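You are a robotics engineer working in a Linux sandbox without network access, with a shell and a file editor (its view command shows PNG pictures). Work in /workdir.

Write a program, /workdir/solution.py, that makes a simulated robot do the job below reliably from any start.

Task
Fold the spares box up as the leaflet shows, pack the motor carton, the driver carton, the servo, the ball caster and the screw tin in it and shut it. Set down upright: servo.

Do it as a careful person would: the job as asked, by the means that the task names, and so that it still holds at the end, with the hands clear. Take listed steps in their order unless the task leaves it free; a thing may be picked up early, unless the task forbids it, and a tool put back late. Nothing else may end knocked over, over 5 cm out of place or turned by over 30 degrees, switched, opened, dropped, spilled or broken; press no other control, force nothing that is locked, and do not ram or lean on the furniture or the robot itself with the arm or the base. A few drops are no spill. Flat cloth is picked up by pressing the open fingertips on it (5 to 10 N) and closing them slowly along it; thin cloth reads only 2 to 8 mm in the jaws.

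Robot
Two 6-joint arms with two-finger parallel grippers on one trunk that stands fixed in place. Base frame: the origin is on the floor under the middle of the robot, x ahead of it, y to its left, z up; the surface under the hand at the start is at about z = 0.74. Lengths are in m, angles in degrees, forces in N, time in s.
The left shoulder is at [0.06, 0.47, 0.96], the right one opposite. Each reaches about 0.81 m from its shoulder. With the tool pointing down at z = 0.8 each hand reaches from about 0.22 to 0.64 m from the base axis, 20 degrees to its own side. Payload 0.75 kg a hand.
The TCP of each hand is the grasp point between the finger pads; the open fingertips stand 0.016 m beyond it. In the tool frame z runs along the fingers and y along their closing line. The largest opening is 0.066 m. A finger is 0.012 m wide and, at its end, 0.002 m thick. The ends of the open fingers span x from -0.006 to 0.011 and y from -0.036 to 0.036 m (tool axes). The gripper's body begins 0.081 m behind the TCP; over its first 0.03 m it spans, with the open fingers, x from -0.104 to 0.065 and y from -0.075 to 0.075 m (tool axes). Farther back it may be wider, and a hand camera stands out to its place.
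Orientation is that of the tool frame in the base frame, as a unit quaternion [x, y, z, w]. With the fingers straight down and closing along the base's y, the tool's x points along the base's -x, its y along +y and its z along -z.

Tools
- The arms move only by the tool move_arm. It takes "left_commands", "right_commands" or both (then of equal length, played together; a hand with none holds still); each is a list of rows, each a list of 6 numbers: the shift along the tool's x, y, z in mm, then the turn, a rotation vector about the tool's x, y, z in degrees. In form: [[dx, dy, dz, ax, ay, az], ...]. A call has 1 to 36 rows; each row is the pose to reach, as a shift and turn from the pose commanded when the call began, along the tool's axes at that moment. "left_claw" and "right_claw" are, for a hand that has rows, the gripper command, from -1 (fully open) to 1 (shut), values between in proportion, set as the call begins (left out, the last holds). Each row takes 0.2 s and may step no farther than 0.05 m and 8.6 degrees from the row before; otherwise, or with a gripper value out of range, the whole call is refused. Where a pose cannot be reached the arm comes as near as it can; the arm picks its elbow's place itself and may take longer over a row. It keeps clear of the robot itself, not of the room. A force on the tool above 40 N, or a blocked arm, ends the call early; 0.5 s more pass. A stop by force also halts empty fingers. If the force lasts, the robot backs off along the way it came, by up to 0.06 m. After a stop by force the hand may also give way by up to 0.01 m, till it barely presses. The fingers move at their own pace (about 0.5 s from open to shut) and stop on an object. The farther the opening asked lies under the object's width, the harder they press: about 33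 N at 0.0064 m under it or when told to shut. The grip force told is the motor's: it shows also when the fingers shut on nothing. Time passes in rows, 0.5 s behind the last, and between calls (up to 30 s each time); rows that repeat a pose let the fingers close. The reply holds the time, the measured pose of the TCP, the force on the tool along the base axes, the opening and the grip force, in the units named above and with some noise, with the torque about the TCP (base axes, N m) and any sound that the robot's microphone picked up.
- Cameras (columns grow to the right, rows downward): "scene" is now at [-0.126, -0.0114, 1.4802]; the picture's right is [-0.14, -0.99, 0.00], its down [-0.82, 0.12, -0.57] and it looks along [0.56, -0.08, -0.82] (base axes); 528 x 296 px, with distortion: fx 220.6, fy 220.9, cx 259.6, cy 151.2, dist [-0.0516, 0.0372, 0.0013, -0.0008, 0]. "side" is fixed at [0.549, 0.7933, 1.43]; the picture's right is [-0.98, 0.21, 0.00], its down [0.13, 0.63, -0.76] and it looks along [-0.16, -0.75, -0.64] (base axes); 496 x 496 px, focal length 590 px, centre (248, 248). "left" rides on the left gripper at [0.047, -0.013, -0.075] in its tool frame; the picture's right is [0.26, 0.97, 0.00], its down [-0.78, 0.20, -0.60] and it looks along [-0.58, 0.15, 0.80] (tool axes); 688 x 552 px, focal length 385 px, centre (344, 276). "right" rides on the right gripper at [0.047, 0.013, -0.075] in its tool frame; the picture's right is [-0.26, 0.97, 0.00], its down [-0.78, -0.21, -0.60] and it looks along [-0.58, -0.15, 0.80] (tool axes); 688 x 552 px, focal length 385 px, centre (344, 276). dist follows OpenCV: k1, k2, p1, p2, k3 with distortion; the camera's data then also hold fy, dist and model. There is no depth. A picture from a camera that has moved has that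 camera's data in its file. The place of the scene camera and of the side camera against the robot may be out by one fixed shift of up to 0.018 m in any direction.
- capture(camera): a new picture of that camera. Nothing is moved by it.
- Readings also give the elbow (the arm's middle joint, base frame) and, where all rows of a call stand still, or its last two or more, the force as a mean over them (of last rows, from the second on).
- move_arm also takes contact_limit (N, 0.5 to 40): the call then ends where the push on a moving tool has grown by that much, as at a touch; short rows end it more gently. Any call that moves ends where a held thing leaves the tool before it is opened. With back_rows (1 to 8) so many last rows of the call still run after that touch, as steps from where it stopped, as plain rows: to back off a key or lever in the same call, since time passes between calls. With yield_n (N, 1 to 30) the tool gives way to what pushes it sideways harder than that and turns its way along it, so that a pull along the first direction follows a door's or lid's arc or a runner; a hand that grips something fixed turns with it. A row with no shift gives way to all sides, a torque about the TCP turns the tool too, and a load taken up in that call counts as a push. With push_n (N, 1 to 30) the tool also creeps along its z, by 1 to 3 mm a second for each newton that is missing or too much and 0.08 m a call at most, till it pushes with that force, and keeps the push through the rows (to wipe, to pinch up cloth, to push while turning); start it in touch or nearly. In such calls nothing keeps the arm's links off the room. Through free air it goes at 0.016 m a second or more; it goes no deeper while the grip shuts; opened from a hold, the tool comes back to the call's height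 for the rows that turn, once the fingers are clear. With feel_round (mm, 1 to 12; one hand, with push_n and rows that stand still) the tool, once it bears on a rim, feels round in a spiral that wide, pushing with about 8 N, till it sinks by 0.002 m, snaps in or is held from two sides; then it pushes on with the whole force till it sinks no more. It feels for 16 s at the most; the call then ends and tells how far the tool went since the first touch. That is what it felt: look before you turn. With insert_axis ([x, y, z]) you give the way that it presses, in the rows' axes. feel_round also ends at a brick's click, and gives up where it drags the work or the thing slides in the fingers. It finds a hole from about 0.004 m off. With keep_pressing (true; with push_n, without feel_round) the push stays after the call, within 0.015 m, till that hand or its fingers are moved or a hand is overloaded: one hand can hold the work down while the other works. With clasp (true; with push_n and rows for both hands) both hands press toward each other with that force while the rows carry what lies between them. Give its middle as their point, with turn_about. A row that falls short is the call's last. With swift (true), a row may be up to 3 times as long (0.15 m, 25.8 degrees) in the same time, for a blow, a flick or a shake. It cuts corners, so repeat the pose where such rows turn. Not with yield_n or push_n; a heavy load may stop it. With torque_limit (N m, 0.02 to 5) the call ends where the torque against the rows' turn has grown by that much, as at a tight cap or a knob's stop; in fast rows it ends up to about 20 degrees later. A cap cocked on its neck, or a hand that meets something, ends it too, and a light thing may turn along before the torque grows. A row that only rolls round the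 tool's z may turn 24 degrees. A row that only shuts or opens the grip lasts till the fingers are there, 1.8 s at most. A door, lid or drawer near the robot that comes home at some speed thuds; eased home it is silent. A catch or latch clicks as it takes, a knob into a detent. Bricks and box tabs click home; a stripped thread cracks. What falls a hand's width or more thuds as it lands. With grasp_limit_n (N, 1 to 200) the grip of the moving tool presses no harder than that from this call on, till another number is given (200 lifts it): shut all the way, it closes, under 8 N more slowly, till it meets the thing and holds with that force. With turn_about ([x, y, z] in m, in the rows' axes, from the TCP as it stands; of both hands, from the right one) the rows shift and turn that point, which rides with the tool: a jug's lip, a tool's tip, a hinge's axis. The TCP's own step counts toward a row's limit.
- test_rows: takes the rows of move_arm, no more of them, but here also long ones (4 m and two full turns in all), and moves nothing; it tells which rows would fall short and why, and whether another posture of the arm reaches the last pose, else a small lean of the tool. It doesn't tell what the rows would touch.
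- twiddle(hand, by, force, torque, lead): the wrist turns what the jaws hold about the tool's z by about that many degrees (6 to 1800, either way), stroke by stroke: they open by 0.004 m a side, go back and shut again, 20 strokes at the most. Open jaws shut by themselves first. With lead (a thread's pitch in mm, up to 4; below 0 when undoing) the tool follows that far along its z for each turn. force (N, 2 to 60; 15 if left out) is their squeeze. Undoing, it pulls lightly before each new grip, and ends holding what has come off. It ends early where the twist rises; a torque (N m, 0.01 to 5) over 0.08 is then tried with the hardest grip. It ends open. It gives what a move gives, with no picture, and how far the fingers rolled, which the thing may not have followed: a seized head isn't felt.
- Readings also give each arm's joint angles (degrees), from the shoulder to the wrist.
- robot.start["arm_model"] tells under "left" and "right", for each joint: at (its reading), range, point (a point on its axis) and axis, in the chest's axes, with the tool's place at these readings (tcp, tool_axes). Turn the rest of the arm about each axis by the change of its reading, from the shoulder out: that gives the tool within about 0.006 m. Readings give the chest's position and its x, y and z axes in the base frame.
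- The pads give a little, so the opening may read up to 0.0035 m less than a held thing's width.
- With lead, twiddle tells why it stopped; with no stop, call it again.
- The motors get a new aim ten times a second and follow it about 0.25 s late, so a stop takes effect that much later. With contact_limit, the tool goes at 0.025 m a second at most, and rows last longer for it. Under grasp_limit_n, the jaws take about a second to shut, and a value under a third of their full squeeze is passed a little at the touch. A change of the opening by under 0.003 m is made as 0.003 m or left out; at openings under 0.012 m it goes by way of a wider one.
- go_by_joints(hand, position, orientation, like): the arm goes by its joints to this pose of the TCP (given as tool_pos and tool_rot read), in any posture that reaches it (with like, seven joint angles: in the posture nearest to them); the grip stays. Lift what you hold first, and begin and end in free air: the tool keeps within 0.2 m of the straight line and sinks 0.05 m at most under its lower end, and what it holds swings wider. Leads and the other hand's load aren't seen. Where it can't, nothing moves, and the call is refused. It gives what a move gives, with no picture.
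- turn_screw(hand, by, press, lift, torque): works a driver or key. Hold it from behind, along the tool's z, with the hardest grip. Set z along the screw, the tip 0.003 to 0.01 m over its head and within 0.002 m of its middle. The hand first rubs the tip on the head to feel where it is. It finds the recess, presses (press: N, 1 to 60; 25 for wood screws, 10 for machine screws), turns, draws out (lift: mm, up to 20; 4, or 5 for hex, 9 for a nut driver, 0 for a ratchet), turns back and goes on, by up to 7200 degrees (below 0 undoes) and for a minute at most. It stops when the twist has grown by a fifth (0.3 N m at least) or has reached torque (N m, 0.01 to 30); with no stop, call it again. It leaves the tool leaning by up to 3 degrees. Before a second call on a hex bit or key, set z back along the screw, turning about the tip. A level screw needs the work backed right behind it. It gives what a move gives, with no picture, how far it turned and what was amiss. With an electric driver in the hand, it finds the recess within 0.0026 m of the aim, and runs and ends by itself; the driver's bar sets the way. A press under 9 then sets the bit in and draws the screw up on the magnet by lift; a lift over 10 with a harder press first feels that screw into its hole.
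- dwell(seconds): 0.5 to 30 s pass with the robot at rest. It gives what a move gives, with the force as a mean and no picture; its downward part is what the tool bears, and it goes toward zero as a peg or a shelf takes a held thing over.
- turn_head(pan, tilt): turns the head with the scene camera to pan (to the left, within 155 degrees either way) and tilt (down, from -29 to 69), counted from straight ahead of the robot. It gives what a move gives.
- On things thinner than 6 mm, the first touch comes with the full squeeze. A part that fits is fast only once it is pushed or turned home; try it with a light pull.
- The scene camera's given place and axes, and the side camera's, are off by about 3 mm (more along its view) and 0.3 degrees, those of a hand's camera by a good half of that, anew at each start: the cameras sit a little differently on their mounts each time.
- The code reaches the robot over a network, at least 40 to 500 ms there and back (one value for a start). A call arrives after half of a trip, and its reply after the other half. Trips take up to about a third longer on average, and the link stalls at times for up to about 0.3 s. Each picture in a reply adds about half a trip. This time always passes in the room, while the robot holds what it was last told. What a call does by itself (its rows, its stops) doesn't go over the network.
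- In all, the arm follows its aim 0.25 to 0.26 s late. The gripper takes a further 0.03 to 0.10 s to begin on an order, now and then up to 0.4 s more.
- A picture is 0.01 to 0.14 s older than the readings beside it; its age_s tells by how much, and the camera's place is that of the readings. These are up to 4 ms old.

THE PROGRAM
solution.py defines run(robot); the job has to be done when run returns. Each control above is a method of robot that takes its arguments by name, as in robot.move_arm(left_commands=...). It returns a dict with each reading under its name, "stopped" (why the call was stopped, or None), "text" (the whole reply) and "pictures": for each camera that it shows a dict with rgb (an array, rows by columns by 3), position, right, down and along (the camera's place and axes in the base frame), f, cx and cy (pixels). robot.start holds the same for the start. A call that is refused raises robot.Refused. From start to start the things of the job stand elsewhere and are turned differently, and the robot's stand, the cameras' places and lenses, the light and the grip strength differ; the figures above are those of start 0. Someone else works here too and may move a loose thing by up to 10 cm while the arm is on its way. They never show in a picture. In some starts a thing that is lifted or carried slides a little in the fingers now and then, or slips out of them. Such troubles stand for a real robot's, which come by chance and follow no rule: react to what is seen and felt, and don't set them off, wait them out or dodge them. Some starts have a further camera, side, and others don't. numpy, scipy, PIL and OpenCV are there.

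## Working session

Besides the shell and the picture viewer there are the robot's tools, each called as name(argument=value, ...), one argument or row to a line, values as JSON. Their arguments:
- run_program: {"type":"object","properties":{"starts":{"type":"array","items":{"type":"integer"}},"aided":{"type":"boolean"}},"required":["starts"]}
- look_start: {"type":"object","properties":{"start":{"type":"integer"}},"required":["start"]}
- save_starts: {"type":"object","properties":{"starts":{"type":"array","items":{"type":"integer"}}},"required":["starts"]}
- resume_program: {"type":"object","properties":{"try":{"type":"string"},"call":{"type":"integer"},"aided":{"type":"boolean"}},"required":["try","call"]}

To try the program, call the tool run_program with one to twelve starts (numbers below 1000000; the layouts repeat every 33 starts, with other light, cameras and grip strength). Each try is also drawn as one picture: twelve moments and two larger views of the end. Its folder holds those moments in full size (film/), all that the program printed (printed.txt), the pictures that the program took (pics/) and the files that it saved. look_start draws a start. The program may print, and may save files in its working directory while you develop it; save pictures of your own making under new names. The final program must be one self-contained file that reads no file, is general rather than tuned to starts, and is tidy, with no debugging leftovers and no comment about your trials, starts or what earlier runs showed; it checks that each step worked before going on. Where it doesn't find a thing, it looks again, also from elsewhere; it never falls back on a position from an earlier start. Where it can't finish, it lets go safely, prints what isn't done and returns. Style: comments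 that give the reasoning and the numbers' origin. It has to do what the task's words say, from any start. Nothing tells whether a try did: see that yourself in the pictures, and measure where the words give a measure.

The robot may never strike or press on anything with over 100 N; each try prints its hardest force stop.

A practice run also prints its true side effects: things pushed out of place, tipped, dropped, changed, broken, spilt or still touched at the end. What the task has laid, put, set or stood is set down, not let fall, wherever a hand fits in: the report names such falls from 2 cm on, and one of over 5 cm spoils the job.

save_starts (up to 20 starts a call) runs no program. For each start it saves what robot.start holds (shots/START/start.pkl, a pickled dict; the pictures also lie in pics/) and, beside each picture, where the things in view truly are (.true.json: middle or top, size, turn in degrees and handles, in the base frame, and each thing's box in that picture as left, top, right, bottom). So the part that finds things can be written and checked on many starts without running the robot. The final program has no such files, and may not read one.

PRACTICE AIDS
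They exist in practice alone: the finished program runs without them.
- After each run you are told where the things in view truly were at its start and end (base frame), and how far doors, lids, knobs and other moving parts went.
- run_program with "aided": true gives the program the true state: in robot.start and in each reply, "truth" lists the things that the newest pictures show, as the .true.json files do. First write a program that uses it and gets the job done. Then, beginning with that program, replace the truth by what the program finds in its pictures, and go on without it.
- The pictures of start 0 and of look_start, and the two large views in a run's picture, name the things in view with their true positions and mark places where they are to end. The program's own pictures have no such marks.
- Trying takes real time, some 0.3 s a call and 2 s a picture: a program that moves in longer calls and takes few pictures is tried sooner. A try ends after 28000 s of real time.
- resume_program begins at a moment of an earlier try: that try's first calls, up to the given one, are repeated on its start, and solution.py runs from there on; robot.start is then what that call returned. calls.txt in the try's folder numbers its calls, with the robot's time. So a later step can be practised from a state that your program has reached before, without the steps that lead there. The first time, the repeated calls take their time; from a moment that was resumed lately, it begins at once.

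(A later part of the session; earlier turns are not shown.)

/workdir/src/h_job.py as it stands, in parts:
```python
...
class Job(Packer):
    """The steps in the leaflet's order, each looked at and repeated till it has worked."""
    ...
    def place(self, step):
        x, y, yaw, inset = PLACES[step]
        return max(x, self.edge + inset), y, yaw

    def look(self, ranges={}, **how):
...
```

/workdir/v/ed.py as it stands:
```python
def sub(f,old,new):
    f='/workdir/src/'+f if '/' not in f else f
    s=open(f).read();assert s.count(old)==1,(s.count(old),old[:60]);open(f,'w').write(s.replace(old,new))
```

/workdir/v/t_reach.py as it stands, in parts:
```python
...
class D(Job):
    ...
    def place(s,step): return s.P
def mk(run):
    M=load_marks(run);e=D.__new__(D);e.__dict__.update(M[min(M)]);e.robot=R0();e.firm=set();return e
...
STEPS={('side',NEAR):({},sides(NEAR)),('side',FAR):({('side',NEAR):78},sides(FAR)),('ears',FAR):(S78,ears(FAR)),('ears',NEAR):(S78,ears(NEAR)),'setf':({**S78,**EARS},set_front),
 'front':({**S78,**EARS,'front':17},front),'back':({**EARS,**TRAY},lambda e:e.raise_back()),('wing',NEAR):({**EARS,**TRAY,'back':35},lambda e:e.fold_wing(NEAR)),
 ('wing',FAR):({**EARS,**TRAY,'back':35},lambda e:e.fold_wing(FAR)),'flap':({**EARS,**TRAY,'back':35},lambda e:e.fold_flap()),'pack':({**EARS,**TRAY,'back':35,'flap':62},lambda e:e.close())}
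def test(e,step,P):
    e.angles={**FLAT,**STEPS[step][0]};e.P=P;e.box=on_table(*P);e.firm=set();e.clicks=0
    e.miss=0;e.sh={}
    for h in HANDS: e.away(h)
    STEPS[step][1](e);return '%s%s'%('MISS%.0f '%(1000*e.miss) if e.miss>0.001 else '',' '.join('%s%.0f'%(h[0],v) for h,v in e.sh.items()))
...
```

```bash
cd /workdir; cat v/t_reach.py; cat v/x3.py; cat v/harness.py; cat v/build.py; cat v/brief.sh
```

```text
from x3 import *
import copy
class R0:
    def dwell(s,**k): pass
class D(Job):
    def take(s,r): pass
    def note(s,*a): pass
    def cap(s,*a): pass
    def check_box(s,*a): pass
    def look(s,*a,**k): pass
    def away(s,h): s.jump(h,pose(tool_axes([0.1,0,-1],V),[0.33,0.5*s.arms[h].side,1.02]))
    def go(s,h,T,q):
        a=s.arms[h];a.q,m=a.solve(T,q);s.miss=max(s.miss,m);a.goal=T
        s.sh[h]=min(s.sh.get(h,99),min((a.limits[1,1]-a.q[1])/DEG,(a.q[2]-a.limits[2,0])/DEG))
    def follow(s,paths,claws=None,**k):
        for h,P in paths.items():
            for T in line(s.arms[h].now,P,0.05,15*DEG): s.go(h,T,s.arms[h].q)
        return True
    def press(s,h,poses,push=(0,0,0),**k): s.follow({h:poses});return push
    def settle(s,*a,**k): return True
    def travel(s,h,T): s.jump(h,T)
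    def jump(s,h,T): s.go(h,T,s.arms[h].posture(T))
    def grip(s,h,w,**k): s.arms[h].width=0.038 if w==0.013 else max(w,0.008)
    def bring(s,place,slack=1): s.box=on_table(*place)
    def place(s,step): return s.P
def mk(run):
    M=load_marks(run);e=D.__new__(D);e.__dict__.update(M[min(M)]);e.robot=R0();e.firm=set();return e
def A(**k): return k
S78={('side',NEAR):78,('side',FAR):78};EARS={('ear',s,x):80 for s in (-1,1) for x in (-1,1)}
def sides(s):
    def f(e):
        for a,b in ((0,0),(0,20),(42,15)): e.angles.update({('side',s):a,('ear',s,REAR):b});e.raise_side(s)
    return f
def front(e): e.fold_front()
def set_front(e): e.set_crease(FRONT,('ear',NEAR,REAR),60)
def ears(s): return lambda e: e.tuck_ears(s)
STEPS={('side',NEAR):({},sides(NEAR)),('side',FAR):({('side',NEAR):78},sides(FAR)),('ears',FAR):(S78,ears(FAR)),('ears',NEAR):(S78,ears(NEAR)),'setf':({**S78,**EARS},set_front),
 'front':({**S78,**EARS,'front':17},front),'back':({**EARS,**TRAY},lambda e:e.raise_back()),('wing',NEAR):({**EARS,**TRAY,'back':35},lambda e:e.fold_wing(NEAR)),
 ('wing',FAR):({**EARS,**TRAY,'back':35},lambda e:e.fold_wing(FAR)),'flap':({**EARS,**TRAY,'back':35},lambda e:e.fold_flap()),'pack':({**EARS,**TRAY,'back':35,'flap':62},lambda e:e.close())}
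def test(e,step,P):
    e.angles={**FLAT,**STEPS[step][0]};e.P=P;e.box=on_table(*P);e.firm=set();e.clicks=0
    e.miss=0;e.sh={}
    for h in HANDS: e.away(h)
    STEPS[step][1](e);return '%s%s'%('MISS%.0f '%(1000*e.miss) if e.miss>0.001 else '',' '.join('%s%.0f'%(h[0],v) for h,v in e.sh.items()))
if __name__=='__main__':
    e=mk('063_start164');print(e.edge,np.degrees(e.arms['left'].limits).T.round())
    for step in STEPS:
        x,y,a,inset=PLACES[('ears',NEAR) if step=='setf' else step]
        print(step,'%.3f>%.3f'%(x,max(x,e.edge+inset)),' | '.join(test(e,step,(xx,y,a)) for xx in (x,x+0.008,max(x,e.edge+inset),max(x,e.edge+inset)+0.008)))
from chk import *
from x2 import NAMES,QUIET
import traceback,time
Top=Job if 'Job' in globals() else Folder
class X(Top):
    """logs against the truth when aided; keeps all pictures"""
    def __init__(s,robot):
        s.f=open('log.txt','w',buffering=1);s.n=-1;s.shots=[];s.tang={};s.tthings={};s.gauge=np.eye(4);s.last={};s.fresh=[];s.marks={}
        s.t0=time.time();Top.__init__(s,robot)
    def p(s,*a): print(s.n,*a,file=s.f)
    def truth(s,r):
        for t in r.get('truth',[]):
            s.tthings[t['name']]=t
            if 'now' in t and t['name'][11:] in NAMES: s.tang[NAMES[t['name'][11:]]]=t['now']
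        s.fresh=r.get('truth',[])
    def take(s,r):
        s.n+=1;s.truth(r)
        for l in r['text'].split('\n'):
            if not l.startswith(QUIET+('taken',)): s.p('#',l[:200])
        if r.get('stopped') and getattr(s,'verbose',0): s.p('STOP',repr(r['stopped']),[k for k in r if 'sound' in k or 'heard' in k])
        Top.take(s,r)
        if r.get('stopped') and 'held thing' not in r['stopped']: s.note('stop L','left');s.note('stop R','right')
        return r
    def tbox(s):
        if 'spares box' not in s.tthings: return None
        b=s.tthings['spares box'];A=[(0,0)];B=[b['centre'][:2]];yaw=b['yaw']
        piv={'front wall':(0,-.0765),'back wall':(0,.0765),'left side':(-.0915,0),'right side':(.0915,0)}
        for t in s.fresh:
            if t['name'][11:] in piv and 'pivot' in t: A.append(piv[t['name'][11:]]);B.append(t['pivot'][:2])
        A=np.array(A,float);B=np.array(B);a=A-A.mean(0);b=B-B.mean(0)
        if np.ptp(A,axis=0).max()>0.1: yaw=(np.degrees(np.arctan2((a[:,0]*b[:,1]-a[:,1]*b[:,0]).sum(),(a*b).sum()))+yaw)/2
        R=turn(UP,yaw*DEG);return pose(R,[*(B.mean(0)-R[:2,:2]@A.mean(0)),TABLE])
    def shot(s,name):
        s.flush();r=s.robot.capture(camera=name);s.n+=1;s.truth(r);pic=r['pictures'][name]
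        s.shots.append(dict(n=s.n,cam=name,pic=pic,q={h:s.arms[h].q for h in HANDS},w={h:s.arms[h].width for h in HANDS},ang=dict(s.tang),things=dict(s.tthings),tbox=s.tbox(),gauge=s.gauge,box=s.box,angles=dict(s.angles)))
        return r
    def picture(s,name): return s.shot(name)['pictures'][name]
    def view(s,name,*a):
        v=Top.view(s,name,*a);s.shots[-1]['camera']=v.camera.copy();return v
    def cap(s,*cams):
        for c in cams:
            if c!='side' or s.has_side: s.shot(c)
    def boxerr(s):
        T=s.tbox()
        if T is None: return ''
        d=inv(s.gauge@T)@s.box;return 'err(%.1f %.1f %.1f)'%(*d[:2,3]*1000,rotvec(d)[2]/DEG)
    def look(s,ranges={},far=False,close=True):
        t=time.time();Top.look(s,ranges,far=far,close=close);s.shots[-1]['ranges']=ranges;s.shots[-1]['hand']=close
        s.p('look',s.boxerr(),' '.join('%s=%.0f%s'%(nm(k),v,'/%.0f'%s.tang[k] if k in s.tang else '') for k,v in s.angles.items() if k in ranges or abs(v-s.tang.get(k,v))>2.5),'(%.3f %.3f %.0f)'%(*s.box[:2,3],rotvec(s.box)[2]/DEG))
        if getattr(s,'cheat',0):
            for k,v in s.tang.items():
                if abs(v-s.angles[k])>6 and any(NAMES.get(t['name'][11:])==k for t in s.fresh): s.angles[k]=v
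    def swing(s,h,q,depth=3):
        if depth<3: s.p('split',h,depth)
        Top.swing(s,h,q,depth)
    def report(s,sightings,misses):
        s.p('calib',' '.join('%s%.1f'%(g[0][0],np.linalg.norm(m)) for g,m in zip(sightings,misses)),s.boxerr(),'t%.0f'%(time.time()-s.t0))
        if s.tbox() is not None: s.gauge=s.box@inv(s.tbox())
        s.sightings=sightings
    def note(s,tag,h=None):
        o=''
        if 'spares box' in s.tthings: b=s.tthings['spares box'];o='(%.3f %.3f %.0f%s)'%(*b['centre'][:2],b['yaw'],' t%s'%b['tilt'] if b['tilt'] else '')
        if h: a=s.arms[h];o+=' tip%s F%s w%.1f'%(s.where(h).round().astype(int).tolist(),a.force.round().astype(int).tolist(),a.width*1000)
        s.p(tag,o,' '.join('%s=%.0f'%(nm(k),v) for k,v in s.tang.items() if abs(v-s.last.get(k,0))>0.9))
        s.last={k:(v if abs(v-s.last.get(k,0))>0.9 else s.last.get(k,0)) for k,v in s.tang.items()}
    def tell(s):
        T=s.tbox()
        if T is not None: s.p('things',' '.join('%s%s%s'%(n[:5],(apply(inv(T),s.tthings[n]['centre'])*1000).round().astype(int).tolist(),' t%s'%s.tthings[n]['tilt'] if s.tthings[n].get('tilt') else '') for n in THINGS if n in s.tthings).replace(', ',','))
    def withdraw(s):
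        Top.withdraw(s);s.tell()
    def state(s): return {k:v for k,v in s.__dict__.items() if k not in ('f','robot','shots','marks','reply')}
    def mark(s,tag):
        pickle.dump((s.n,s.state()),open('marks.pk','ab'));s.p('MARK',tag,'t%.0f'%(time.time()-s.t0))
    def save(s):
        s.flush()
    def flush(s):
        for h in s.shots: pickle.dump({**h,'pic':{**h['pic'],'rgb':cv2.imencode('.png',h['pic']['rgb'],[cv2.IMWRITE_PNG_COMPRESSION,1])[1]}},open('shots.pk','ab'))
        s.shots.clear()
def frames(f):
    f=open(f,'rb')
    while f.peek(1): yield pickle.load(f)
def load_shots(run,keep=lambda h:True):
    import os;d='/workdir/runs/'+run
    if os.path.exists(d+'/shots.pkl'): return [h for h in pickle.load(open(d+'/shots.pkl','rb')) if keep(h)]
    return [{**h,'pic':{**h['pic'],'rgb':cv2.imdecode(h['pic']['rgb'],1)}} for h in frames(d+'/shots.pk') if keep(h)]
def load_marks(run):
    import os;d='/workdir/runs/'+run
    return pickle.load(open(d+'/marks.pkl','rb')) if os.path.exists(d+'/marks.pkl') else dict(frames(d+'/marks.pk'))
def runner(f,resume=None):
    def run(robot):
        if resume:
            e=X.__new__(X);e.__dict__.update(load_marks(resume[0])[resume[1]])
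            e.f=open('log.txt','w',buffering=1);e.robot=robot;e.shots=[];e.marks={};e.t0=time.time();e.reply=robot.start;e.load=getattr(e,'load',None);e.clicks=getattr(e,'clicks',0);e.things=getattr(e,'things',{});e.packed=getattr(e,'packed',set());e.firm=getattr(e,'firm',set())
        else: e=X(robot);e.has_side='side' in robot.start['pictures']
        try: f(e)
        except Exception: print(" | ".join(l.strip()[-60:] for l in traceback.format_exc().split("\n") if "File" in l and "src" in l)[-300:],traceback.format_exc().strip().split("\n")[-1][:300],file=e.f)
        e.p('END t%.0f cpu%.0f'%(time.time()-e.t0,time.process_time()));e.save()
    return run

def whole(e,first=0,last=99):
    if not hasattr(e,'seam'): e.calibrate();e.mark('calibrated')
    for k,(text,step,doubts) in enumerate(e.steps()):
        if first<=k<=last: e.do(step,doubts);e.mark('%d %s'%(k,text))
    e.withdraw();e.cap('side','scene');e.note('end');e.p({nm(k):round(v) for k,v in e.tang.items()})

def replay(e,s):
    """the View that the program made of a kept shot"""
    v=View(s['pic'],s['camera'])
    if s['cam'] in HANDS:
        arm=e.arms[s['cam']];fingers=hand_points(arm.actual(s['q'][s['cam']]),s['w'][s['cam']])[:-len(HULL)].reshape(2,-1,3)
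        for f in fingers: cv2.fillConvexPoly(v.rgb,cv2.convexHull(v.project(f).round().astype(np.int32)),(0.01,)*3)
    return v

def resync(e,box=None,**angles):
    """after resuming at a call that is not a mark (hands in free air)"""
    e.take(e.robot.start)
    for h in HANDS: e.swing(h,e.arms[h].q)
    if box is not None: e.box=on_table(*box)
    e.angles.update(angles)
def fine(e,tag,h='right'):
    a=e.arms[h];b=e.tthings['spares box'];T=inv(e.box)@a.now
    e.p(tag,'f%.1f r%.1f i%.1f'%tuple(e.tang[k] for k in ('front','rim','inner')),'w%.1f'%(a.width*1000),e.where(h).round(1),a.force.round(),'lean%.1f'%(np.arctan2(-T[1,2],-T[2,2])/DEG),'g%.0f'%e.reply[h+'_grip_force'],'(%.3f %.3f %.0f t%s)'%(*b['centre'][:2],b['yaw'],b['tilt']))
import sys; sys.path.insert(0,'/workdir/v')
from x3 import *
run=runner(whole)
"""concatenate src into one file without the logging lines"""
import glob,re,sys,ast
s=''.join(open(f).read() for f in sorted(glob.glob('/workdir/src/[a-z]_*.py')))
s=re.sub(r'(?m)^ *self\.(note|cap|report)\(.*\n','',s)
ast.parse(s)
open(sys.argv[1] if len(sys.argv)>1 else '/workdir/solution.py','w').write(s)
print(len(s.splitlines()),'lines;',sum(len(l)>120 for l in s.splitlines()),'over 120')
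# brief.sh RUN [from] [to]
awk -v a=${2:-0} -v b=${3:-99999} '$1>=a && $1<=b' /workdir/runs/$1/log.txt | grep -v "^[0-9]*   press\|in box.*False\|^[0-9]* \(down\|shut\|pinched\|held\|ear clamp\|ear over\|third\|half\|narrow\)" | sed -e 's/rim=90\/[0-9]* inner=90\/[0-9]* //' | cut -c1-${W:-150}
```

```bash
cd /workdir; cat src/d_see.py src/e_watch.py
```

```text
# ---------------------------------------------------------------- seeing the card

class View:
    """One picture and the true pose of its camera. Colours are in units of the table's."""

    def __init__(self, picture, camera, spread=(0.001, 0.15 * DEG)):
        self.camera = camera
        self.spread = np.repeat(spread, 3)      # how far that pose may be out
        self.focal = np.array([picture["f"], picture.get("fy", picture["f"])])
        self.centre = np.array([picture["cx"], picture["cy"]]) - 0.5
        self.dist = picture.get("dist", [0] * 5)
        rgb = cv2.GaussianBlur(picture["rgb"].astype(np.float32), (0, 0), 0.7) + 5
        # Whatever the light, log(red / blue) is 0.45 to 0.75 on the table and 0.45 less on card.
        tint = np.log(rgb[..., 0] / rgb[..., 2])
        wood = (abs(tint - 0.6) < 0.25) & (rgb[..., 1] > 55)
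        self.rgb = rgb / (np.median(rgb[wood], 0) if wood.any() else np.float32([125, 95, 70]))
        self.shape = tint.shape

    def project(self, P, camera=None):
        Q = apply(inv(self.camera if camera is None else camera), P)
        x, y = np.moveaxis(np.clip(Q[..., :2] / np.maximum(Q[..., 2:], 0.01), -8, 8), -1, 0)
        k1, k2, p1, p2, k3 = self.dist
        r = np.minimum(x * x + y * y, 2.5)      # the polynomial only holds inside the picture
        g = 1 + r * (k1 + r * (k2 + r * k3))
        return np.stack([x * g + 2 * p1 * x * y + p2 * (r + 2 * x * x),
                         y * g + 2 * p2 * x * y + p1 * (r + 2 * y * y)], -1) * self.focal + self.centre

    def colours(self, pixels):
        """Colours at these pixels; black outside the picture."""
        return cv2.remap(self.rgb, pixels.astype(np.float32), None, cv2.INTER_LINEAR,
                         borderValue=(0.01,) * 3)

    def cover(self, polygons, camera=None):
        mask = np.zeros(self.shape, np.uint8)
        for P in polygons:
            cv2.fillPoly(mask, [np.round(self.project(P, camera) * 8).astype(np.int32)], 1, shift=3)
        return mask


def is_wood(c):
    return (abs(np.log(c[..., 2] / c[..., 0])) < 0.17) & (c[..., 1] > 0.4)


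def is_card(c):
    return (abs(np.log(c[..., 2] / c[..., 0]) - 0.47) < 0.22) & (c[..., 1] > 0.85)


def faces(box, angles):
    """Both faces of every panel as polygons in the base frame."""
    frames = fold(angles)
    return [apply(box, apply(frames[name], [(u, v, z) for u, v in PANELS[name][3]]) / 1000)
            for name in PANELS for z in (0, CARD)]


def shaded(view, shape):
    """Mask of the outer faces that the lamp does not reach; they may take the table's colour."""
    eye = view.camera[:3, 3]
    return view.cover([P for P, Q in zip(shape[::2], shape[1::2])
                       if (Q - P)[0] @ (eye - P[0]) < 0 and (Q - P)[0, 2] > -0.001]) > 0


def edge_points(step=4):
    """Points along every panel's outline: its panel, place, way along and way out."""
    rows = []
    for k, (_, _, _, outline) in enumerate(PANELS.values()):
        A = np.array(outline, float)
        B = np.roll(A, -1, 0)
        sense = np.sign(np.sum(A[:, 0] * B[:, 1] - A[:, 1] * B[:, 0]))
        for a, b in zip(A, B):
            length = np.linalg.norm(b - a)
            if length > 6:
                t = (b - a) / length
                rows += [[k, *(a + t * s), 0, *t, 0, sense * t[1], -sense * t[0], 0]
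                         for s in np.linspace(2.5, length - 2.5, max(2, int(length / step)))]
    rows = np.array(rows)
    return rows[:, 0].astype(int), rows[:, 1:4], rows[:, 4:7], rows[:, 7:]


EDGES = edge_points()


def placed(box, angles, panel, P):
    """Points of the flat blank (mm), each on the panel of that number, in the base frame."""
    F = np.array(list(fold(angles).values()))[panel]
    return apply(box, (np.einsum("nij,nj->ni", F[:, :3, :3], P) + F[:, :3, 3]) / 1000)


def skyline(view, box, angles):
    """The edge points that stand against the background: panel, point, pixel and normal."""
    panel, P, along, out = EDGES
    low, high, ahead, beyond = (placed(box, angles, panel, P + d) for d in (0, CARD * Z, along, out))
    inside = np.sum((high - low) * (view.camera[:3, 3] - low), 1, keepdims=True) > 0    # which face shows
    low, high, ahead, beyond = map(view.project, (low, high, ahead, beyond))
    t = ahead - low
    normal = t[:, ::-1] * (1, -1) / (np.linalg.norm(t, axis=1, keepdims=True) + 1e-9)
    normal *= np.sign(np.sum(normal * (beyond - low), 1, keepdims=True))
    # The cut edge is mostly brown, so the white ends close to the face that shows.
    hidden = inside == (np.sum(normal * (high - low), 1, keepdims=True) > 0)
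    height = 0.5 + np.where(inside, 1, -1) * np.where(hidden, 0.35, 0.12)
    pixel = low + height * (high - low)
    shape = faces(box, angles)
    card, dim = view.cover(shape), shaded(view, shape)
    keep = np.all((pixel > 6) & (pixel < np.array(view.shape[::-1]) - 7), 1)
    for d, mask in ((2.5, card), (5, card), (-1.5, dim)):
        col, row = np.round(np.where(keep[:, None], pixel + d * normal, 0)).astype(int).T
        keep &= mask[row, col] == 0
    return panel[keep], (P + height * CARD * Z)[keep], pixel[keep], normal[keep]


def find_edges(view, pixel, normal, reach):
    """How far along each normal (pixels) card gives way to table; NaN where it does not."""
    s = np.arange(-np.ceil(reach.max()) - 3, np.ceil(reach.max()) + 3.1, 0.5)
    c = view.colours(pixel[:, None] + normal[:, None] * s[:, None])
    # Blue less red is zero on the table, in shadow too, and mixes linearly across an edge.
    pale = c[..., 2] - c[..., 0]
    drop = (pale[:, 4:-8] - pale[:, 8:-4]) * (is_card(c[:, :-12]) & is_wood(c[:, 12:]))
    s = s[6:-6]
    best = np.argmax(drop * (abs(s) <= reach[:, None]) / (1 + (s / reach[:, None]) ** 2), 1)
    near = np.clip(best[:, None] + np.arange(-3, 4), 0, len(s) - 1)
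    rows = np.arange(len(best))[:, None]
    slope = np.maximum(pale[:, 4:-8] - pale[:, 8:-4], 0)[rows, near] ** 2
    offset = np.sum(slope * s[near], 1) / (slope.sum(1) + 1e-9) + 0.23   # the shaded cut eats into the white
    return np.where((drop[rows[:, 0], best] > 0.08) & (abs(s[best]) <= reach), offset, np.nan)


def fit(views, box, angles, spread, loose):
    """Move the box, its `loose` creases and the cameras till the outline lies on the card's edges.

    `spread` (m, radians) and `loose` (degrees for each crease) say how far these may be out.
    Returns the box, the angles, the share of the seen edges that fit, and the covariance.
    """
    names, cameras = list(loose), [v.camera for v in views]
    scale = np.concatenate([[spread[0], spread[0], spread[1]], list(loose.values()),
                            *(v.spread for v in views)])

    def unpack(x):
        y = x * scale
        bent = {**angles, **{n: angles[n] + d for n, d in zip(names, y[3:])}}
        return (box @ twist([y[0], y[1], 0, 0, 0, y[2]]), bent,
                [c @ twist(t) for c, t in zip(cameras, y[3 + len(names):].reshape(-1, 6))])

    x, n = np.zeros(len(scale)), len(scale)
    for doubt in (2.5, 1.5, 0.9, 0.5, 0.25, 0.12, 0.06, 0.03, 0):
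        B, A, C = unpack(x)
        nudged = [unpack(x + 0.01 * e) for e in np.eye(n)]
        rows, misses, widths = [np.zeros((0, n))], [[]], [[]]
        for k, view in enumerate(views):
            view.camera = C[k]
            panel, P, pixel, normal = skyline(view, B, A)
            if len(P):
                J = np.stack([np.sum((view.project(placed(b, a, panel, P), c[k]) - pixel) * normal, 1)
                              for b, a, c in nudged], 1) / 0.01
                reach = np.clip(doubt * np.linalg.norm(J, axis=1), 3, 50)
                miss = find_edges(view, pixel, normal, reach)
                seen = np.isfinite(miss)
                rows.append(J[seen]), misses.append(miss[seen]), widths.append(reach[seen] / 4)
        J, miss, width = np.vstack(rows), np.concatenate(misses), np.concatenate(widths)
        step = np.zeros(n)
        for _ in range(4):
            # Cauchy weights; neighbouring points err alike, so each counts as if 2 pixels sure.
            w = 1 / (1 + ((miss - J @ step) / width) ** 2) / np.maximum(2, width) ** 2
            H = J.T @ (J * w[:, None]) + np.eye(n)
            step = np.linalg.solve(H, J.T @ (w * miss) - x)
        x += step
    B, A, C = unpack(x)
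    for view, camera in zip(views, C):
        view.camera = camera
    return B, A, int(np.sum(abs(miss - J @ step) < 1.2)), np.linalg.inv(H) * np.outer(scale, scale)


CELL = 0.004            # the table as a grid: rows run along x, columns along y
GRID = np.stack(np.meshgrid(np.arange(0.05, 0.85, CELL), np.arange(-0.55, 0.75, CELL), [TABLE],
                            indexing="ij"), -1)[:, :, 0]


def cells(P):
    return (np.asarray(P)[..., 1::-1] - GRID[0, 0, 1::-1]) / CELL


def cast(P, eye):
    """Where the rays from the eye through these points meet the table."""
    return eye + (P - eye) * (eye[2] - TABLE) / np.maximum(eye[2] - P[..., 2:], 0.02)


def grid_cover(polygons):
    mask = np.zeros(GRID.shape[:2], np.uint8)
    for P in polygons:
        cv2.fillPoly(mask, [np.round(cells(P) * 8).astype(np.int32)], 1, shift=3)
    return mask


def search(view, box, angles, reach, turns, brown=1):
    """Slide the box's shape over the table to where it is card within and table round about."""
    c = view.colours(view.project(GRID))
    wood, card = np.float32(is_wood(c)), np.float32(is_card(c) * brown)
    n, found = int(reach / CELL), []
    wood, card = (np.pad(a, n) for a in (wood, card))
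    for a in turns:
        B = box @ pose(turn(UP, a * DEG))
        shape = grid_cover([cast(P, view.camera[:3, 3]) for P in faces(B, angles)])
        ring = cv2.dilate(shape, np.ones((7, 7))) - shape
        band = shape - cv2.erode(shape, np.ones((7, 7)))
        score = (cv2.matchTemplate(wood, np.float32(ring) - shape, cv2.TM_CCORR)
                 + cv2.matchTemplate(card, np.float32(band) - 0.7 * np.float32(ring), cv2.TM_CCORR))
        i, j = np.unravel_index(score.argmax(), score.shape)
        found.append((score.max() / (ring.sum() + band.sum()), shifted(B, np.r_[i - n, j - n, 0] * CELL)))
    return max(found, key=lambda f: f[0])


# ---------------------------------------------------------------- knowing where things are

# Views for the calibration: place on the blank, distance, lean back and aside, roll. They
# were picked by covariance analysis to leave about 0.6 mm at the fingertips during the work.
POSTURES = ((0, 0.3, 10, 0, 50), (0.04, 0.35, 10, -25, 100), (0.08, 0.3, 60, -25, 100),
            (0, 0.35, 45, -45, -50), (0.08, 0.35, 10, -45, 0), (0, 0.25, 60, 0, -150),
            (0.08, 0.3, 10, 25, -100), (0, 0.3, -10, 25, -50), (0.08, 0.3, -10, 45, 50),
            (0.08, 0.25, 10, 45, 150), (0.08, 0.35, 30, 25, 50))
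ITEM_HEIGHT = 0.032      # of the tallest loose thing, which may stand anywhere
FLAT = dict.fromkeys(CREASES, 0.0)
# Corners of the gripper's slide and of its two cameras (tool frame), from the hand's pictures.
HULL = np.array([(x, y, z) for xs, ys, zs in (((-35, 0, 35), range(-78, 79, 26), (-112, -75)),
                                              ((-120, -88, -55), (-22, 0, 22), (-150, -95)),
                                              ((65,), (-28, 28), (-100, -78)))
                 for x in xs for y in ys for z in zs]) / 1000


PLATFORM = np.where(GRID[..., 0] < 0.19, 0.1, 0)      # the robot's own, beside the table


def hand_points(T, width=OPEN):
    """Points on the hand's outside. The fingers widen by 0.026 m over their 0.076 m."""
    fingers = [(x + k * flare, side * (width / 2 + y * (0.002 + k * 0.026)), 0.016 - k * 0.076)
               for side in (-1, 1) for k in (0, 0.15, 0.3, 0.5, 0.75, 1)
               for x, flare in ((0, -0.034), (0.01, 0.018)) for y in (0, 1)]
    return apply(T, np.vstack([fingers, HULL]))


def lookup(grid, P):
    col, row = np.round(cells(P)).astype(int).T
    return grid[np.clip(row, 0, grid.shape[0] - 1), np.clip(col, 0, grid.shape[1] - 1)]


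def stated(picture):
    axes = np.stack([picture[k] for k in ("right", "down", "along")], 1)
    return pose(Rot.from_matrix(axes).as_matrix(), picture["position"])


def on_table(x, y, degrees):
    return pose(turn(UP, degrees * DEG), (x, y, TABLE))


class Watcher(Body):
    """Calibrates the arms on the flat blank, then keeps track of the box and its creases."""

    def __init__(self, robot):
        super().__init__(robot)
        self.head_error = np.zeros(6)
        self.box, self.angles = on_table(0.42, 0.12, 0), dict(FLAT)
        # Heights over the table. Till it is seen, the leaflet is taken to be as near as can be.
        self.ground = np.maximum(np.clip(2 * (GRID[..., 0] - 0.53), 0, 0.3), PLATFORM)

    def picture(self, name):
        return self.robot.capture(camera=name)["pictures"][name]

    def view(self, name, width=OPEN):
        if name == "scene":
            picture = self.picture(name)
            self.head = stated(picture)
            return View(picture, self.head @ twist(self.head_error), (0.0005, 0.02 * DEG))
        # Shut fingers would hide much; the wrist settles while they open.
        self.grip(name, width, grasp_limit_n=200)
        arm = self.arms[name]
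        view = View(self.picture(name), arm.camera(arm.q))
        fingers = hand_points(arm.now, arm.width)[:-len(HULL)].reshape(2, -1, 3)
        for finger in fingers:
            outline = cv2.convexHull(view.project(finger).round().astype(np.int32))
            cv2.fillConvexPoly(view.rgb, outline, (0.01,) * 3)
        return view

    def reaches(self, hand, T, bent=14):
        """Whether T is well within reach, with the wrist `bent` enough to turn every way."""
        arm = self.arms[hand]
        q, miss = arm.solve(T, arm.posture(T))
        spare = np.ptp(arm.limits, axis=1) / 2 - abs(q - arm.limits.mean(1))
        return miss < 0.001 and q[4] >= bent * DEG and np.all(spare > np.radians([4, 2, 10, 4, 4, 4]))

    def box_heights(self, spare=4):
        """How high the box stands over each cell, with some cells to spare round it."""
        card = np.zeros(self.ground.shape, np.float32)
        for P in faces(self.box, self.angles):
            card = np.maximum(card, grid_cover([P]) * np.float32(P[:, 2].max() - TABLE))
        return cv2.dilate(card, np.ones((2 * spare + 1,) * 2))

    def heights(self, least=ITEM_HEIGHT):
        return np.maximum(np.maximum(self.ground, least), self.box_heights())

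    def room(self, T, heights, width=OPEN):
        P = hand_points(T, width)
        return np.min(P[:, 2] - TABLE - lookup(heights, P))

    def travel(self, hand, T, depth=2):
        """Go by the joints; where that would swing the hand into something, by a point above."""
        arm, heights = self.arms[hand], self.heights()
        way = [arm.actual(q) for q in np.linspace(arm.q, arm.solve(T, arm.posture(T))[0], 13)]
        room = [self.room(W, heights) for W in way]
        worst = int(np.argmin(room))
        if depth and room[worst] < min(0.03, room[0] - 0.004, room[-1] - 0.004):
            inward = unit((arm.shoulder - way[worst][:3, 3]) * (1, 1, 0))
            for k in np.arange(0.04, 0.2, 0.02):
                via = shifted(way[worst], k * (UP + 0.5 * inward))
                if self.room(via, heights) > 0.05 and self.reaches(hand, via, 0):
                    self.travel(hand, via, depth - 1)
                    return self.travel(hand, T, depth - 1)
        self.jump(hand, T)

    def viewpoint(self, hand, target, distance, back=0, aside=0, roll=0):
        """Tool pose from which the hand's camera sees the target, clear of the fingers.

        The hand leans `back` towards its shoulder and `aside`, and further back if it must.
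        """
        arm = self.arms[hand]
        out, heights = unit((target - arm.shoulder) * (1, 1, 0)), self.heights()
        across = np.cross(UP, out)
        for more, farther in sorted(product(range(0, 48, 8), (0, 0.04, 0.08)), key=lambda c: c[0] + 200 * c[1]):
            along = np.tan(min(back + more, 65) * DEG) * out + np.tan(aside * DEG) * across - UP
            R = tool_axes(along, across) @ turn(Z, roll * DEG)
            sight = (distance + farther) * unit([-0.42, 0.11 * arm.side, 0.9])
            T = pose(R, target - R @ (arm.mount[:3, 3] + sight))
            if self.room(T, heights) > 0.035 and self.reaches(hand, T, 0):
                return T

    def above(self, T, way=UP, least=0.0):
        """The pose moved that way till the hand is clear of everything."""
        heights = self.heights()
        for k in np.arange(least, 0.2, 0.01):
            if self.room(shifted(T, k * way), heights) > 0.02:
                break
        return shifted(T, k * way)

    def rise(self, hand):
        T = self.above(self.arms[hand].now)
        if apart(T, self.arms[hand].now)[0] > 0.005:
            self.follow({hand: [T]}, hold=0, relax=False)

    def away(self, hand):
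        """Take the arm out of the other's way and out of the head camera's view of the work."""
        side = self.arms[hand].side
        T = pose(tool_axes([0.1, 0, -1], V), [0.33, 0.5 * side, 1.02])
        if apart(T, self.arms[hand].now)[0] > 0.03:
            self.rise(hand)
            self.travel(hand, T)

    def find_blank(self):
        for pan, tilt in ((5, 55), (20, 50), (-10, 60)):
            self.take(self.robot.turn_head(pan=pan, tilt=tilt))
            view = self.view("scene")
            score, box = search(view, on_table(0.42, 0.12, 0), FLAT, 0.3, range(-60, 61, 3))
            if score > 0.55:
                self.box = fit([view], box, FLAT, (0.006, 2 * DEG), {})[0]
                return view
        raise GiveUp("the flat blank is not to be seen")

    def sighting(self, name, view):
        """The camera's pose against the flat blank, and the matrix that weighs its error."""
        view.spread = np.repeat([0.012, 2.5 * DEG], 3)
        _, _, count, cov = fit([view], self.box, FLAT, (1e-6, 1e-6), {})
        if count < 70:
            return []
        weight = np.linalg.inv(np.linalg.cholesky(cov[3:, 3:] / 4 + np.diag(np.repeat([2e-4, 4e-4], 3) ** 2)))
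        return [(name, self.head if name == "scene" else self.arms[name].q, inv(self.box) @ view.camera, weight)]

    def adjust(self, sightings, box):
        """The errors of arms and head, and the blank's place, that explain all sightings."""
        spread = np.r_[Arm.SPREAD, Arm.SPREAD, [0.009] * 3, [0.3 * DEG] * 3, 0.03, 0.03, 0.1]
        own = {"left": np.arange(20), "right": np.arange(20, 40), "scene": np.arange(40, 46)}

        def place(e):
            return box @ twist([*e[46:48], 0, 0, 0, e[48]])

        def miss(x, name, reading, seen, weight):
            e = x * spread
            camera = reading @ twist(e[own[name]]) if name == "scene" else self.arms[name].camera(reading, e[own[name]])
            E = inv(place(e) @ seen) @ camera
            return weight @ np.r_[E[:3, 3], rotvec(E)]

        x, nudge = np.zeros(len(spread)), 1e-4 * np.eye(len(spread))
        for k in range(5):
            misses = np.array([miss(x, *s) for s in sightings])
            H, g = np.eye(len(x)), x.copy()
            for s, r in zip(sightings, misses):
                J = np.zeros((6, len(x)))
                for i in (*own[s[0]], 46, 47, 48):
                    J[:, i] = (miss(x + nudge[i], *s) - r) / 1e-4
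                w = 1 if k < 2 else 1 / (1 + r @ r / 36)    # once it is near, outliers count less
                H, g = H + w * J.T @ J, g + w * J.T @ r
            x -= np.linalg.solve(H, g)
        e = x * spread
        self.box, self.head_error = place(e), e[own["scene"]]
        for hand in HANDS:
            self.arms[hand].errors = e[own[hand]]
        return misses

    def feel_friction(self, hand):
        """Up and down through free air over the place of work, to learn the joints' lags."""
        T = pose(tool_axes(-UP, V), (0.4, 0.05 * self.arms[hand].side, TABLE + 0.07))
        self.travel(hand, T)
        for height in (0.04, 0) * 4:
            self.follow({hand: [shifted(T, UP * height)]}, free=True)

    def calibrate(self):
        """Show the flat blank to each hand's camera in postures as varied as the work's."""
        for hand in HANDS:
            self.grip(hand, OPEN)
            self.away(hand)
        for _ in range(3):
            first = self.find_blank()
            box, sightings = self.box, self.sighting("scene", first)
            for hand in HANDS:
                arm = self.arms[hand]
                for k, (v, distance, back, aside, roll) in enumerate(POSTURES):
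                    target = apply(self.box, [0, 0.02 + v * arm.side, 0])
                    T = self.viewpoint(hand, target, distance, back, aside * arm.side, roll * arm.side)
                    if T is None:
                        continue
                    self.travel(hand, T)
                    view = self.view(hand)
                    reach = 0.08 if k == 0 else 0.024
                    found = search(view, self.box, FLAT, reach, np.linspace(-125, 125, 11) * reach)[1]
                    view.camera = self.box @ inv(found) @ view.camera
                    sightings += self.sighting(hand, view)
                    if k % 3 == 0:
                        misses = self.adjust(sightings, box)
                self.feel_friction(hand)
                self.away(hand)
            misses = self.adjust(sightings, box)
            self.report(sightings, misses)
            before = self.box
            view = self.find_blank()
            names = [s[0] for s, m in zip(sightings, misses) if np.linalg.norm(m) < 8]
            # If someone has shifted the blank meanwhile, the sightings do not belong together.
            if apart(before, self.box)[0] < 0.003 and min(map(names.count, HANDS)) >= 5:
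                return self.survey(view, first=True)
        raise GiveUp("the hands' cameras do not agree about the blank")

    def hidden(self, view):
        """The cells of the table that the box hides in this view."""
        return grid_cover([cast(P, view.camera[:3, 3]) for P in faces(self.box, self.angles)])

    def survey(self, view, first=False):
        """Map what is bare of the brown table and of the grey bench to its right."""
        c, x = view.colours(view.project(GRID)), GRID[..., 0]
        blank = cv2.dilate(self.hidden(view), np.ones((5, 5))) > 0
        wood = (is_wood(c) & (c[..., 1] > 0.7) | blank) & (x > 0.24)
        seam = int(np.argmax(wood[(x[:, 0] > 0.27) & (x[:, 0] < 0.78)].mean(0) > 0.4))
        grey = np.median(c[(x[:, 0] > 0.27) & (x[:, 0] < 0.78), max(seam - 10, 0):max(seam - 2, 1)], (0, 1))
        shade = np.log(c / grey)
        bench = (np.ptp(shade, axis=2) < 0.1) & (abs(shade[..., 1]) < 0.2)
        wood[:, :seam] = bench[:, seam:] = False
        self.seam, self.plain = GRID[0, seam, 1], wood | bench
        self.plain[:, seam - 2:seam + 2] = self.plain[:, seam - 3, None] & self.plain[:, seam + 2, None]
        if first:
            self.edge = x[np.argmax(wood[:, seam:].mean(1) > 0.3), 0]
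            # The leaflets face the robot and lean back by 29 degrees, so they rise with the distance.
            white = cv2.morphologyEx(np.uint8(is_card(c) & ~self.plain & (x > 0.5)), cv2.MORPH_CLOSE, np.ones((5, 1)))
            tall = cv2.morphologyEx(white, cv2.MORPH_OPEN, np.ones((25, 25)))
            foot = np.float32(np.where(tall.any(0), x[tall.argmax(0), 0], 9))[None]
            foot[foot > cv2.erode(foot, np.ones((1, 25))) + 0.014] = 9     # slanting edges are only perspective
            rise = np.clip(1.9 * (x + 0.008 - cv2.erode(foot, np.ones((1, 3)))), 0, 0.3)
            # Farther on the bench stand someone else's things, which are all kept clear of.
            self.ground = np.maximum(np.where(GRID[..., 1] < self.seam - 0.18, np.maximum(self.ground, 0.05), rise), PLATFORM)
            # Only where the table is known to be brown does white mean card.
            self.brown = cv2.erode(cv2.morphologyEx(np.uint8(wood), cv2.MORPH_CLOSE, np.ones((21, 21))),
                                   np.ones((3, 3))) * (rise == 0)
            self.last_seen = c

    def evidence(self, view):
        """For each pixel, +1 for card before the brown table and -1 for the bare table."""
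        rims = cv2.findContours(np.uint8(self.brown), cv2.RETR_EXTERNAL, cv2.CHAIN_APPROX_NONE)[0]
        known = view.cover([GRID[r[:, 0, 1], r[:, 0, 0]] for r in rims])
        tint = np.log(view.rgb[..., 2] / view.rgb[..., 0])      # 0.32 where they mix half and half
        valid = (tint > -0.17) & (tint < 0.75) & (view.rgb[..., 1] > np.interp(tint, [0.1, 0.3], [0.4, 0.85]))
        return np.clip((tint - 0.32) / 0.15, -1, known) * valid

    def look(self, ranges={}, far=False, close=True):
        """Measure the box, and the creases that may lie anywhere in their `ranges`.

        The head's camera looks across the box and the left hand's along it. The `far` side
        wall rises along both lines of sight, unless the hand goes right over it.
        """
        views = []
        if close:
            self.rise("left")
            target = apply(self.box, [0.05 * far, 0.03, 0.02])
            self.travel("left", self.viewpoint("left", target, 0.42, 12, -10, 40 + 30 * far))
            views.append(self.view("left"))
        views.append(self.view("scene"))
        box, angles = self.track(views, ranges)
        shape = self.evidence(views[-1])[views[-1].cover(faces(box, angles)) > 0]
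        if np.mean(shape < -0.5) > 0.15 or np.mean(shape > 0.5) < 0.15:
            raise Upset("the box does not look as it should")
        self.box, self.angles = box, angles
        self.last_seen = views[-1].colours(views[-1].project(GRID))

    def track(self, views, ranges):
        signs, cameras = [self.evidence(v) for v in views], [v.camera for v in views]

        def agreement(box, angles):
            shape = faces(box, angles)
            covered = sum(np.sum(e * v.cover(shape)) for e, v in zip(signs, views))
            # Where the pictures cannot tell, the expected angle wins.
            return covered - 3 * sum(abs(angles[n] - self.angles[n]) for n in ranges)

        def fitted(box, angles, doubt):
            for view, camera in zip(views, cameras):
                view.camera = camera
            loose = {n: doubt if n in ranges else 0.7 for n in CREASES if n in ranges or abs(angles[n]) > 3}
            return fit(views, box, angles, (0.005, 1.5 * DEG), loose)[:2]

        def refine(box):
            # Most of the outline does not depend on the doubtful creases, so the box comes first.
            box, angles = fitted(box, self.angles, 10)
            # The lid rides on the back wall, so these two are also tried together.
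            for names in [("back", "lid")] * ("lid" in ranges) + [(n,) for n in ranges] * 2:
                tried = [[np.clip(angles[n], *ranges[n]), *np.arange(*ranges[n], 4.0 * len(names))] for n in names]
                angles = max([{**angles, **dict(zip(names, a))} for a in product(*tried)],
                             key=lambda a: agreement(box, a))
            found = fitted(box, angles, 3)
            return agreement(*found), found

        score, best = refine(self.box)
        slid = search(views[-1], self.box, best[1], 0.14, range(-36, 37, 3), self.brown)[1]
        gap, turned = apart(slid, best[0])
        if gap > 0.008 or turned > 3 * DEG:
            best = max((score, best), refine(slid), key=lambda found: found[0])[1]
        # A crease that was bent right over comes to rest more repeatably than it can be seen.
        angles = {n: best[1][n] if n in ranges and (a < 60 or abs(best[1][n] - a) > 10) else a
                  for n, a in self.angles.items()}
        return fitted(best[0], angles, 0.7)[0], angles

    def check_box(self, most=40):
        """If many cells show table where the last look had card, someone has shifted the box."""
        view = self.view("scene")
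        bare = is_card(self.last_seen) & is_wood(view.colours(view.project(GRID))) & (self.hidden(view) > 0)
        self.note("bare %d" % bare.sum()) if bare.sum() > 15 else None
        if bare.sum() > most:
            raise Upset("the box has been moved")
```

```bash
cd /workdir/v; cat > t_r2.py <<'E'
from t_reach import *
e=mk('063_start164');print(e.edge)
for y in (0.18,0.21,0.24,0.27):
  for a in (4,-4,12):
    print(y,a,' | '.join('%.3f %s'%(x,test(e,('ears',FAR),(x,y,a))) for x in (0.36,0.368,0.376,0.384,0.392)))
E
time python t_r2.py
```

```text
0.2940000000000002
0.18 4 0.360 l5 r28 | 0.368 l2 r28 | 0.376 MISS39 l0 r27 | 0.384 MISS152 l0 r26 | 0.392 MISS147 l0 r26
0.18 -4 0.360 l4 r30 | 0.368 l0 r30 | 0.376 MISS44 l0 r29 | 0.384 MISS149 l0 r29 | 0.392 MISS145 l0 r28
0.18 12 0.360 l7 r25 | 0.368 l4 r24 | 0.376 l0 r24 | 0.384 MISS157 l0 r23 | 0.392 MISS151 l0 r22
0.21 4 0.360 l11 r25 | 0.368 l10 r25 | 0.376 l7 r24 | 0.384 l5 r23 | 0.392 l1 r23
0.21 -4 0.360 l11 r27 | 0.368 l9 r27 | 0.376 l7 r26 | 0.384 l5 r26 | 0.392 l1 r25
0.21 12 0.360 l12 r22 | 0.368 l11 r21 | 0.376 l8 r20 | 0.384 l6 r20 | 0.392 l3 r19
0.24 4 0.360 l16 r22 | 0.368 l15 r21 | 0.376 l13 r20 | 0.384 l11 r20 | 0.392 l9 r19
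0.24 -4 0.360 l16 r24 | 0.368 l15 r23 | 0.376 l13 r23 | 0.384 l11 r22 | 0.392 l9 r21
0.24 12 0.360 l17 r18 | 0.368 l15 r17 | 0.376 l13 r17 | 0.384 l11 r16 | 0.392 l9 r15
0.27 4 0.360 l20 r18 | 0.368 l19 r17 | 0.376 l17 r16 | 0.384 l15 r15 | 0.392 l14 r15
0.27 -4 0.360 l20 r20 | 0.368 l19 r19 | 0.376 l17 r19 | 0.384 l16 r18 | 0.392 l14 r17
0.27 12 0.360 l20 r14 | 0.368 l19 r13 | 0.376 l17 r12 | 0.384 l16 r11 | 0.392 l14 r10
real	0m13.454s
user	0m13.620s
sys	0m0.028s
```

```bash
cd /workdir/v; cat > e.py <<'E'
from ed import sub
sub('h_job.py','''        return max(x, self.edge + inset), y, yaw
''','''        out = max(0, self.edge + inset - x)
        # Farther out, the left arm only reaches round the ears if they are more before its shoulder.
        return x + out, y + 1.4 * out * (step[0] == "ears"), yaw
''')
E
python e.py; cat > t_r2.py <<'E'
from t_reach import *
e=mk('063_start164');print(e.edge)
for step in STEPS:
    x,y,a=Job.place(e,('ears',NEAR) if step=='setf' else step)
    print(step,'%.3f %.3f'%(x,y),' | '.join(test(e,step,(x+dx,y+dy,a)) for dx,dy in ((0,0),(0.008,-0.012))))
E
python t_r2.py; sh brief.sh 063_start132 | tail -60
```

```text
0.2940000000000002
('side', -1) 0.429 0.160 l11 r91 | l8 r91
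('side', 1) 0.394 0.170 l7 r91 | l3 r91
('ears', 1) 0.389 0.232 l8 r20 | l2 r21
('ears', -1) 0.394 0.183 l34 r9 | l32 r9
setf 0.394 0.183 l17 r91 | l14 r91
front 0.399 0.080 l42 r8 | l41 r9
back 0.394 0.060 l6 r91 | MISS29 l0 r91
('wing', -1) 0.394 0.060 l33 r17 | l31 r18
('wing', 1) 0.394 0.060 l26 r13 | l25 r14
flap 0.394 0.060 l29 r15 | l27 r16
pack 0.369 0.000 l25 r26 | l25 r27
925 stop (0.359 0.000 0) tip[1, -82, 24] F[-6, -4, 0] w60.3 inner=101
929 # stopped in row 1 (left hand): the force on the tool passed its limit at 40 N (the readings are from after the stop); the commanded pose is now t
929 stop L (0.367 -0.007 -1) tip[9, 61, 63] F[2, 1, 3] w59.3 nBE=109 fBE=109
929 stop R (0.367 -0.007 -1) tip[8, -88, 24] F[-2, -4, 2] w60.3 
929 UPSET stopped in row 1 (left hand): the force on the tool passed its limit at 40 N (the readings are from after the stop); the commanded pose is n
936 things screw[-46,35,13] ball [8,41,14] motor[55,6,18] drive[-45,-19,12] servo[8,-21,18]
937 look err(-0.6 -4.1 -1.2) rim=82/78 inner=97/101 back=51/91 lid=13/25 fW=87/75 (0.369 -0.008 -1)
941 look err(-0.4 -3.9 -0.9) rim=82/78 inner=97/101 back=59/46 lid=2/21 fW=87/73 (0.370 -0.007 -1)
954 up (0.361 -0.001 -1 t1) tip[0, 62, 127] F[-1, 3, -2] w0.0 nBE=85 back=46 nFE=90 inner=103 lid=30 fBE=85 fW=73 fFE=90
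961 stop (0.361 0.001 0) tip[0, -81, 24] F[-4, -3, 0] w60.3 inner=102
965 # stopped in row 1 (left hand): the force on the tool passed its limit at 42 N (the readings are from after the stop); the commanded pose is now t
965 stop L (0.370 -0.007 -1) tip[11, 61, 64] F[4, -2, 2] w59.0 nBE=107 fBE=107
965 stop R (0.370 -0.007 -1) tip[9, -88, 24] F[-1, -4, 1] w60.3 
965 UPSET stopped in row 1 (left hand): the force on the tool passed its limit at 42 N (the readings are from after the stop); the commanded pose is n
972 things screw[-46,35,13] ball [8,42,14] motor[54,5,18] drive[-45,-17,12] servo[7,-19,18]
973 look err(-0.6 -3.2 -0.7) rim=82/77 inner=97/102 back=59/91 lid=2/25 fW=87/73 (0.372 -0.007 -1)
977 look err(-0.7 -4.0 -0.8) rim=82/77 inner=97/102 back=59/46 lid=2/21 fW=87/72 (0.372 -0.007 -1)
989 up (0.359 -0.002 0) tip[-1, 62, 128] F[-4, 3, -1] w0.0 nBE=85 back=46 nFE=90 inner=103 lid=30 fBE=85 fW=72 fFE=90
995 stop (0.360 0.000 0) tip[1, -81, 24] F[1, -1, -1] w60.3 inner=102
999 # stopped in row 1 (left hand): the force on the tool passed its limit at 40 N (the readings are from after the stop); the commanded pose is now t
999 stop L (0.367 -0.006 -1) tip[10, 61, 64] F[2, 0, 2] w59.8 nBE=108 fBE=108
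999 stop R (0.367 -0.006 -1) tip[8, -87, 24] F[-1, -4, 1] w60.3 
999 UPSET stopped in row 1 (left hand): the force on the tool passed its limit at 40 N (the readings are from after the stop); the commanded pose is n
1006 things screw[-47,34,13] ball [7,42,14] motor[54,6,18] drive[-45,-18,12] servo[7,-19,18]
1007 look err(-1.0 -4.4 -0.7) rim=82/77 inner=97/102 back=59/91 lid=2/22 fW=87/72 (0.370 -0.008 -1)
1011 look err(-0.6 -4.0 -0.8) rim=82/77 inner=97/102 back=59/46 lid=2/21 fW=87/72 (0.370 -0.007 -1)
1023 up (0.359 -0.001 -1) tip[0, 62, 127] F[4, 0, -2] w0.0 nBE=85 back=46 nFE=90 inner=103 lid=30 fBE=85 fFE=90
1030 stop (0.359 0.001 0) tip[1, -81, 25] F[-3, -2, -1] w60.3 inner=102 rim=77
1034 # stopped in row 1 (left hand): the force on the tool passed its limit at 41 N (the readings are from after the stop); the commanded pose is now 
1034 stop L (0.367 -0.006 -2) tip[11, 61, 65] F[3, -2, 2] w59.3 nBE=108 lid=42 fBE=108
1034 stop R (0.367 -0.006 -2) tip[9, -88, 24] F[1, -2, 2] w60.3 
1034 UPSET stopped in row 1 (left hand): the force on the tool passed its limit at 41 N (the readings are from after the stop); the commanded pose is 
1041 things screw[-47,34,13] ball [6,44,14] motor[54,7,18] drive[-44,-18,12] servo[8,-19,18]
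1042 look err(-1.6 -3.9 -0.0) rim=82/77 inner=97/102 back=59/91 lid=1/26 fW=87/72 (0.368 -0.007 -1)
1046 look err(-0.3 -4.0 -0.0) rim=82/77 inner=97/102 back=60/46 lid=2/21 fW=87/71 (0.369 -0.007 -1)
1059 up (0.360 -0.001 -1) tip[0, 62, 128] F[-7, 4, -1] w0.0 nBE=85 back=46 nFE=90 inner=103 lid=30 fBE=85 fW=71 fFE=90
1065 stop (0.360 0.000 0) tip[1, -81, 24] F[-2, -2, -1] w60.3 inner=102
1069 # stopped in row 1 (left hand): the force on the tool passed its limit at 40 N (the readings are from after the stop); the commanded pose is now 
1069 stop L (0.368 -0.007 -1) tip[11, 60, 65] F[4, -1, 2] w59.8 nBE=107 fBE=107
1069 stop R (0.368 -0.007 -1) tip[8, -88, 24] F[-1, -4, 1] w60.3 
1069 UPSET stopped in row 1 (left hand): the force on the tool passed its limit at 40 N (the readings are from after the stop); the commanded pose is 
1077 things screw[-48,34,13] ball [7,45,14] motor[54,5,18] drive[-45,-18,12] servo[7,-19,18]
1078 look err(-1.1 -4.3 -0.9) rim=82/77 inner=97/102 back=60/91 lid=2/22 fW=87/71 (0.369 -0.009 -1)
1082 look err(-1.3 -4.0 -0.8) rim=82/77 inner=97/102 back=60/47 lid=2/21 fW=87/71 (0.370 -0.008 -1)
1095 up (0.361 -0.001 -1) tip[0, 61, 128] F[0, 1, -2] w0.0 nBE=85 back=47 nFE=90 inner=103 lid=31 fBE=85 fFE=90
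1100 stop (0.361 0.001 -1) tip[0, -81, 24] F[-1, -2, -2] w60.3 inner=102
1104 # stopped in row 1 (left hand): the force on the tool passed its limit at 40 N (the readings are from after the stop); the commanded pose is now 
1104 stop L (0.369 -0.006 -1) tip[11, 61, 65] F[2, 0, 2] w59.8 nBE=107 fBE=108
1104 stop R (0.369 -0.006 -1) tip[8, -87, 24] F[-2, -4, 2] w60.3 
1104 UPSET stopped in row 1 (left hand): the force on the tool passed its limit at 40 N (the readings are from after the stop); the commanded pose is 
1112 things screw[-48,35,13] ball [7,46,14] motor[54,6,18] drive[-45,-16,12] servo[7,-18,18]
1113 look err(-0.9 -3.7 -0.4) rim=82/77 inner=97/102 back=58/91 lid=5/22 fW=87/71 (0.371 -0.007 -1)
1117 look err(-0.6 -4.3 -0.7) rim=82/77 inner=97/102 back=60/47 lid=2/22 fW=87/70 (0.371 -0.008 -1)
1130 up (0.360 0.000 0) tip[0, 61, 128] F[2, -1, -1] w0.0 nBE=85 back=47 nFE=90 inner=103 lid=31 fBE=85 fFE=90
1137 stop (0.360 0.001 0) tip[0, -81, 23] F[-4, -3, -2] w60.3 inner=102
1141 # stopped in row 1 (left hand): the force on the tool passed its limit at 40 N (the readings are from after the stop); the commanded pose is now 
1141 stop L (0.369 -0.006 -1) tip[11, 61, 65] F[2, -1, 1] w59.5 nBE=107 fBE=107
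1141 stop R (0.369 -0.006 -1) tip[8, -87, 23] F[-2, -4, 2] w60.3 
1141 UPSET stopped in row 1 (left hand): the force on the tool passed its limit at 40 N (the readings are from after the stop); the commanded pose is 
1141 END t1969 cpu98
```

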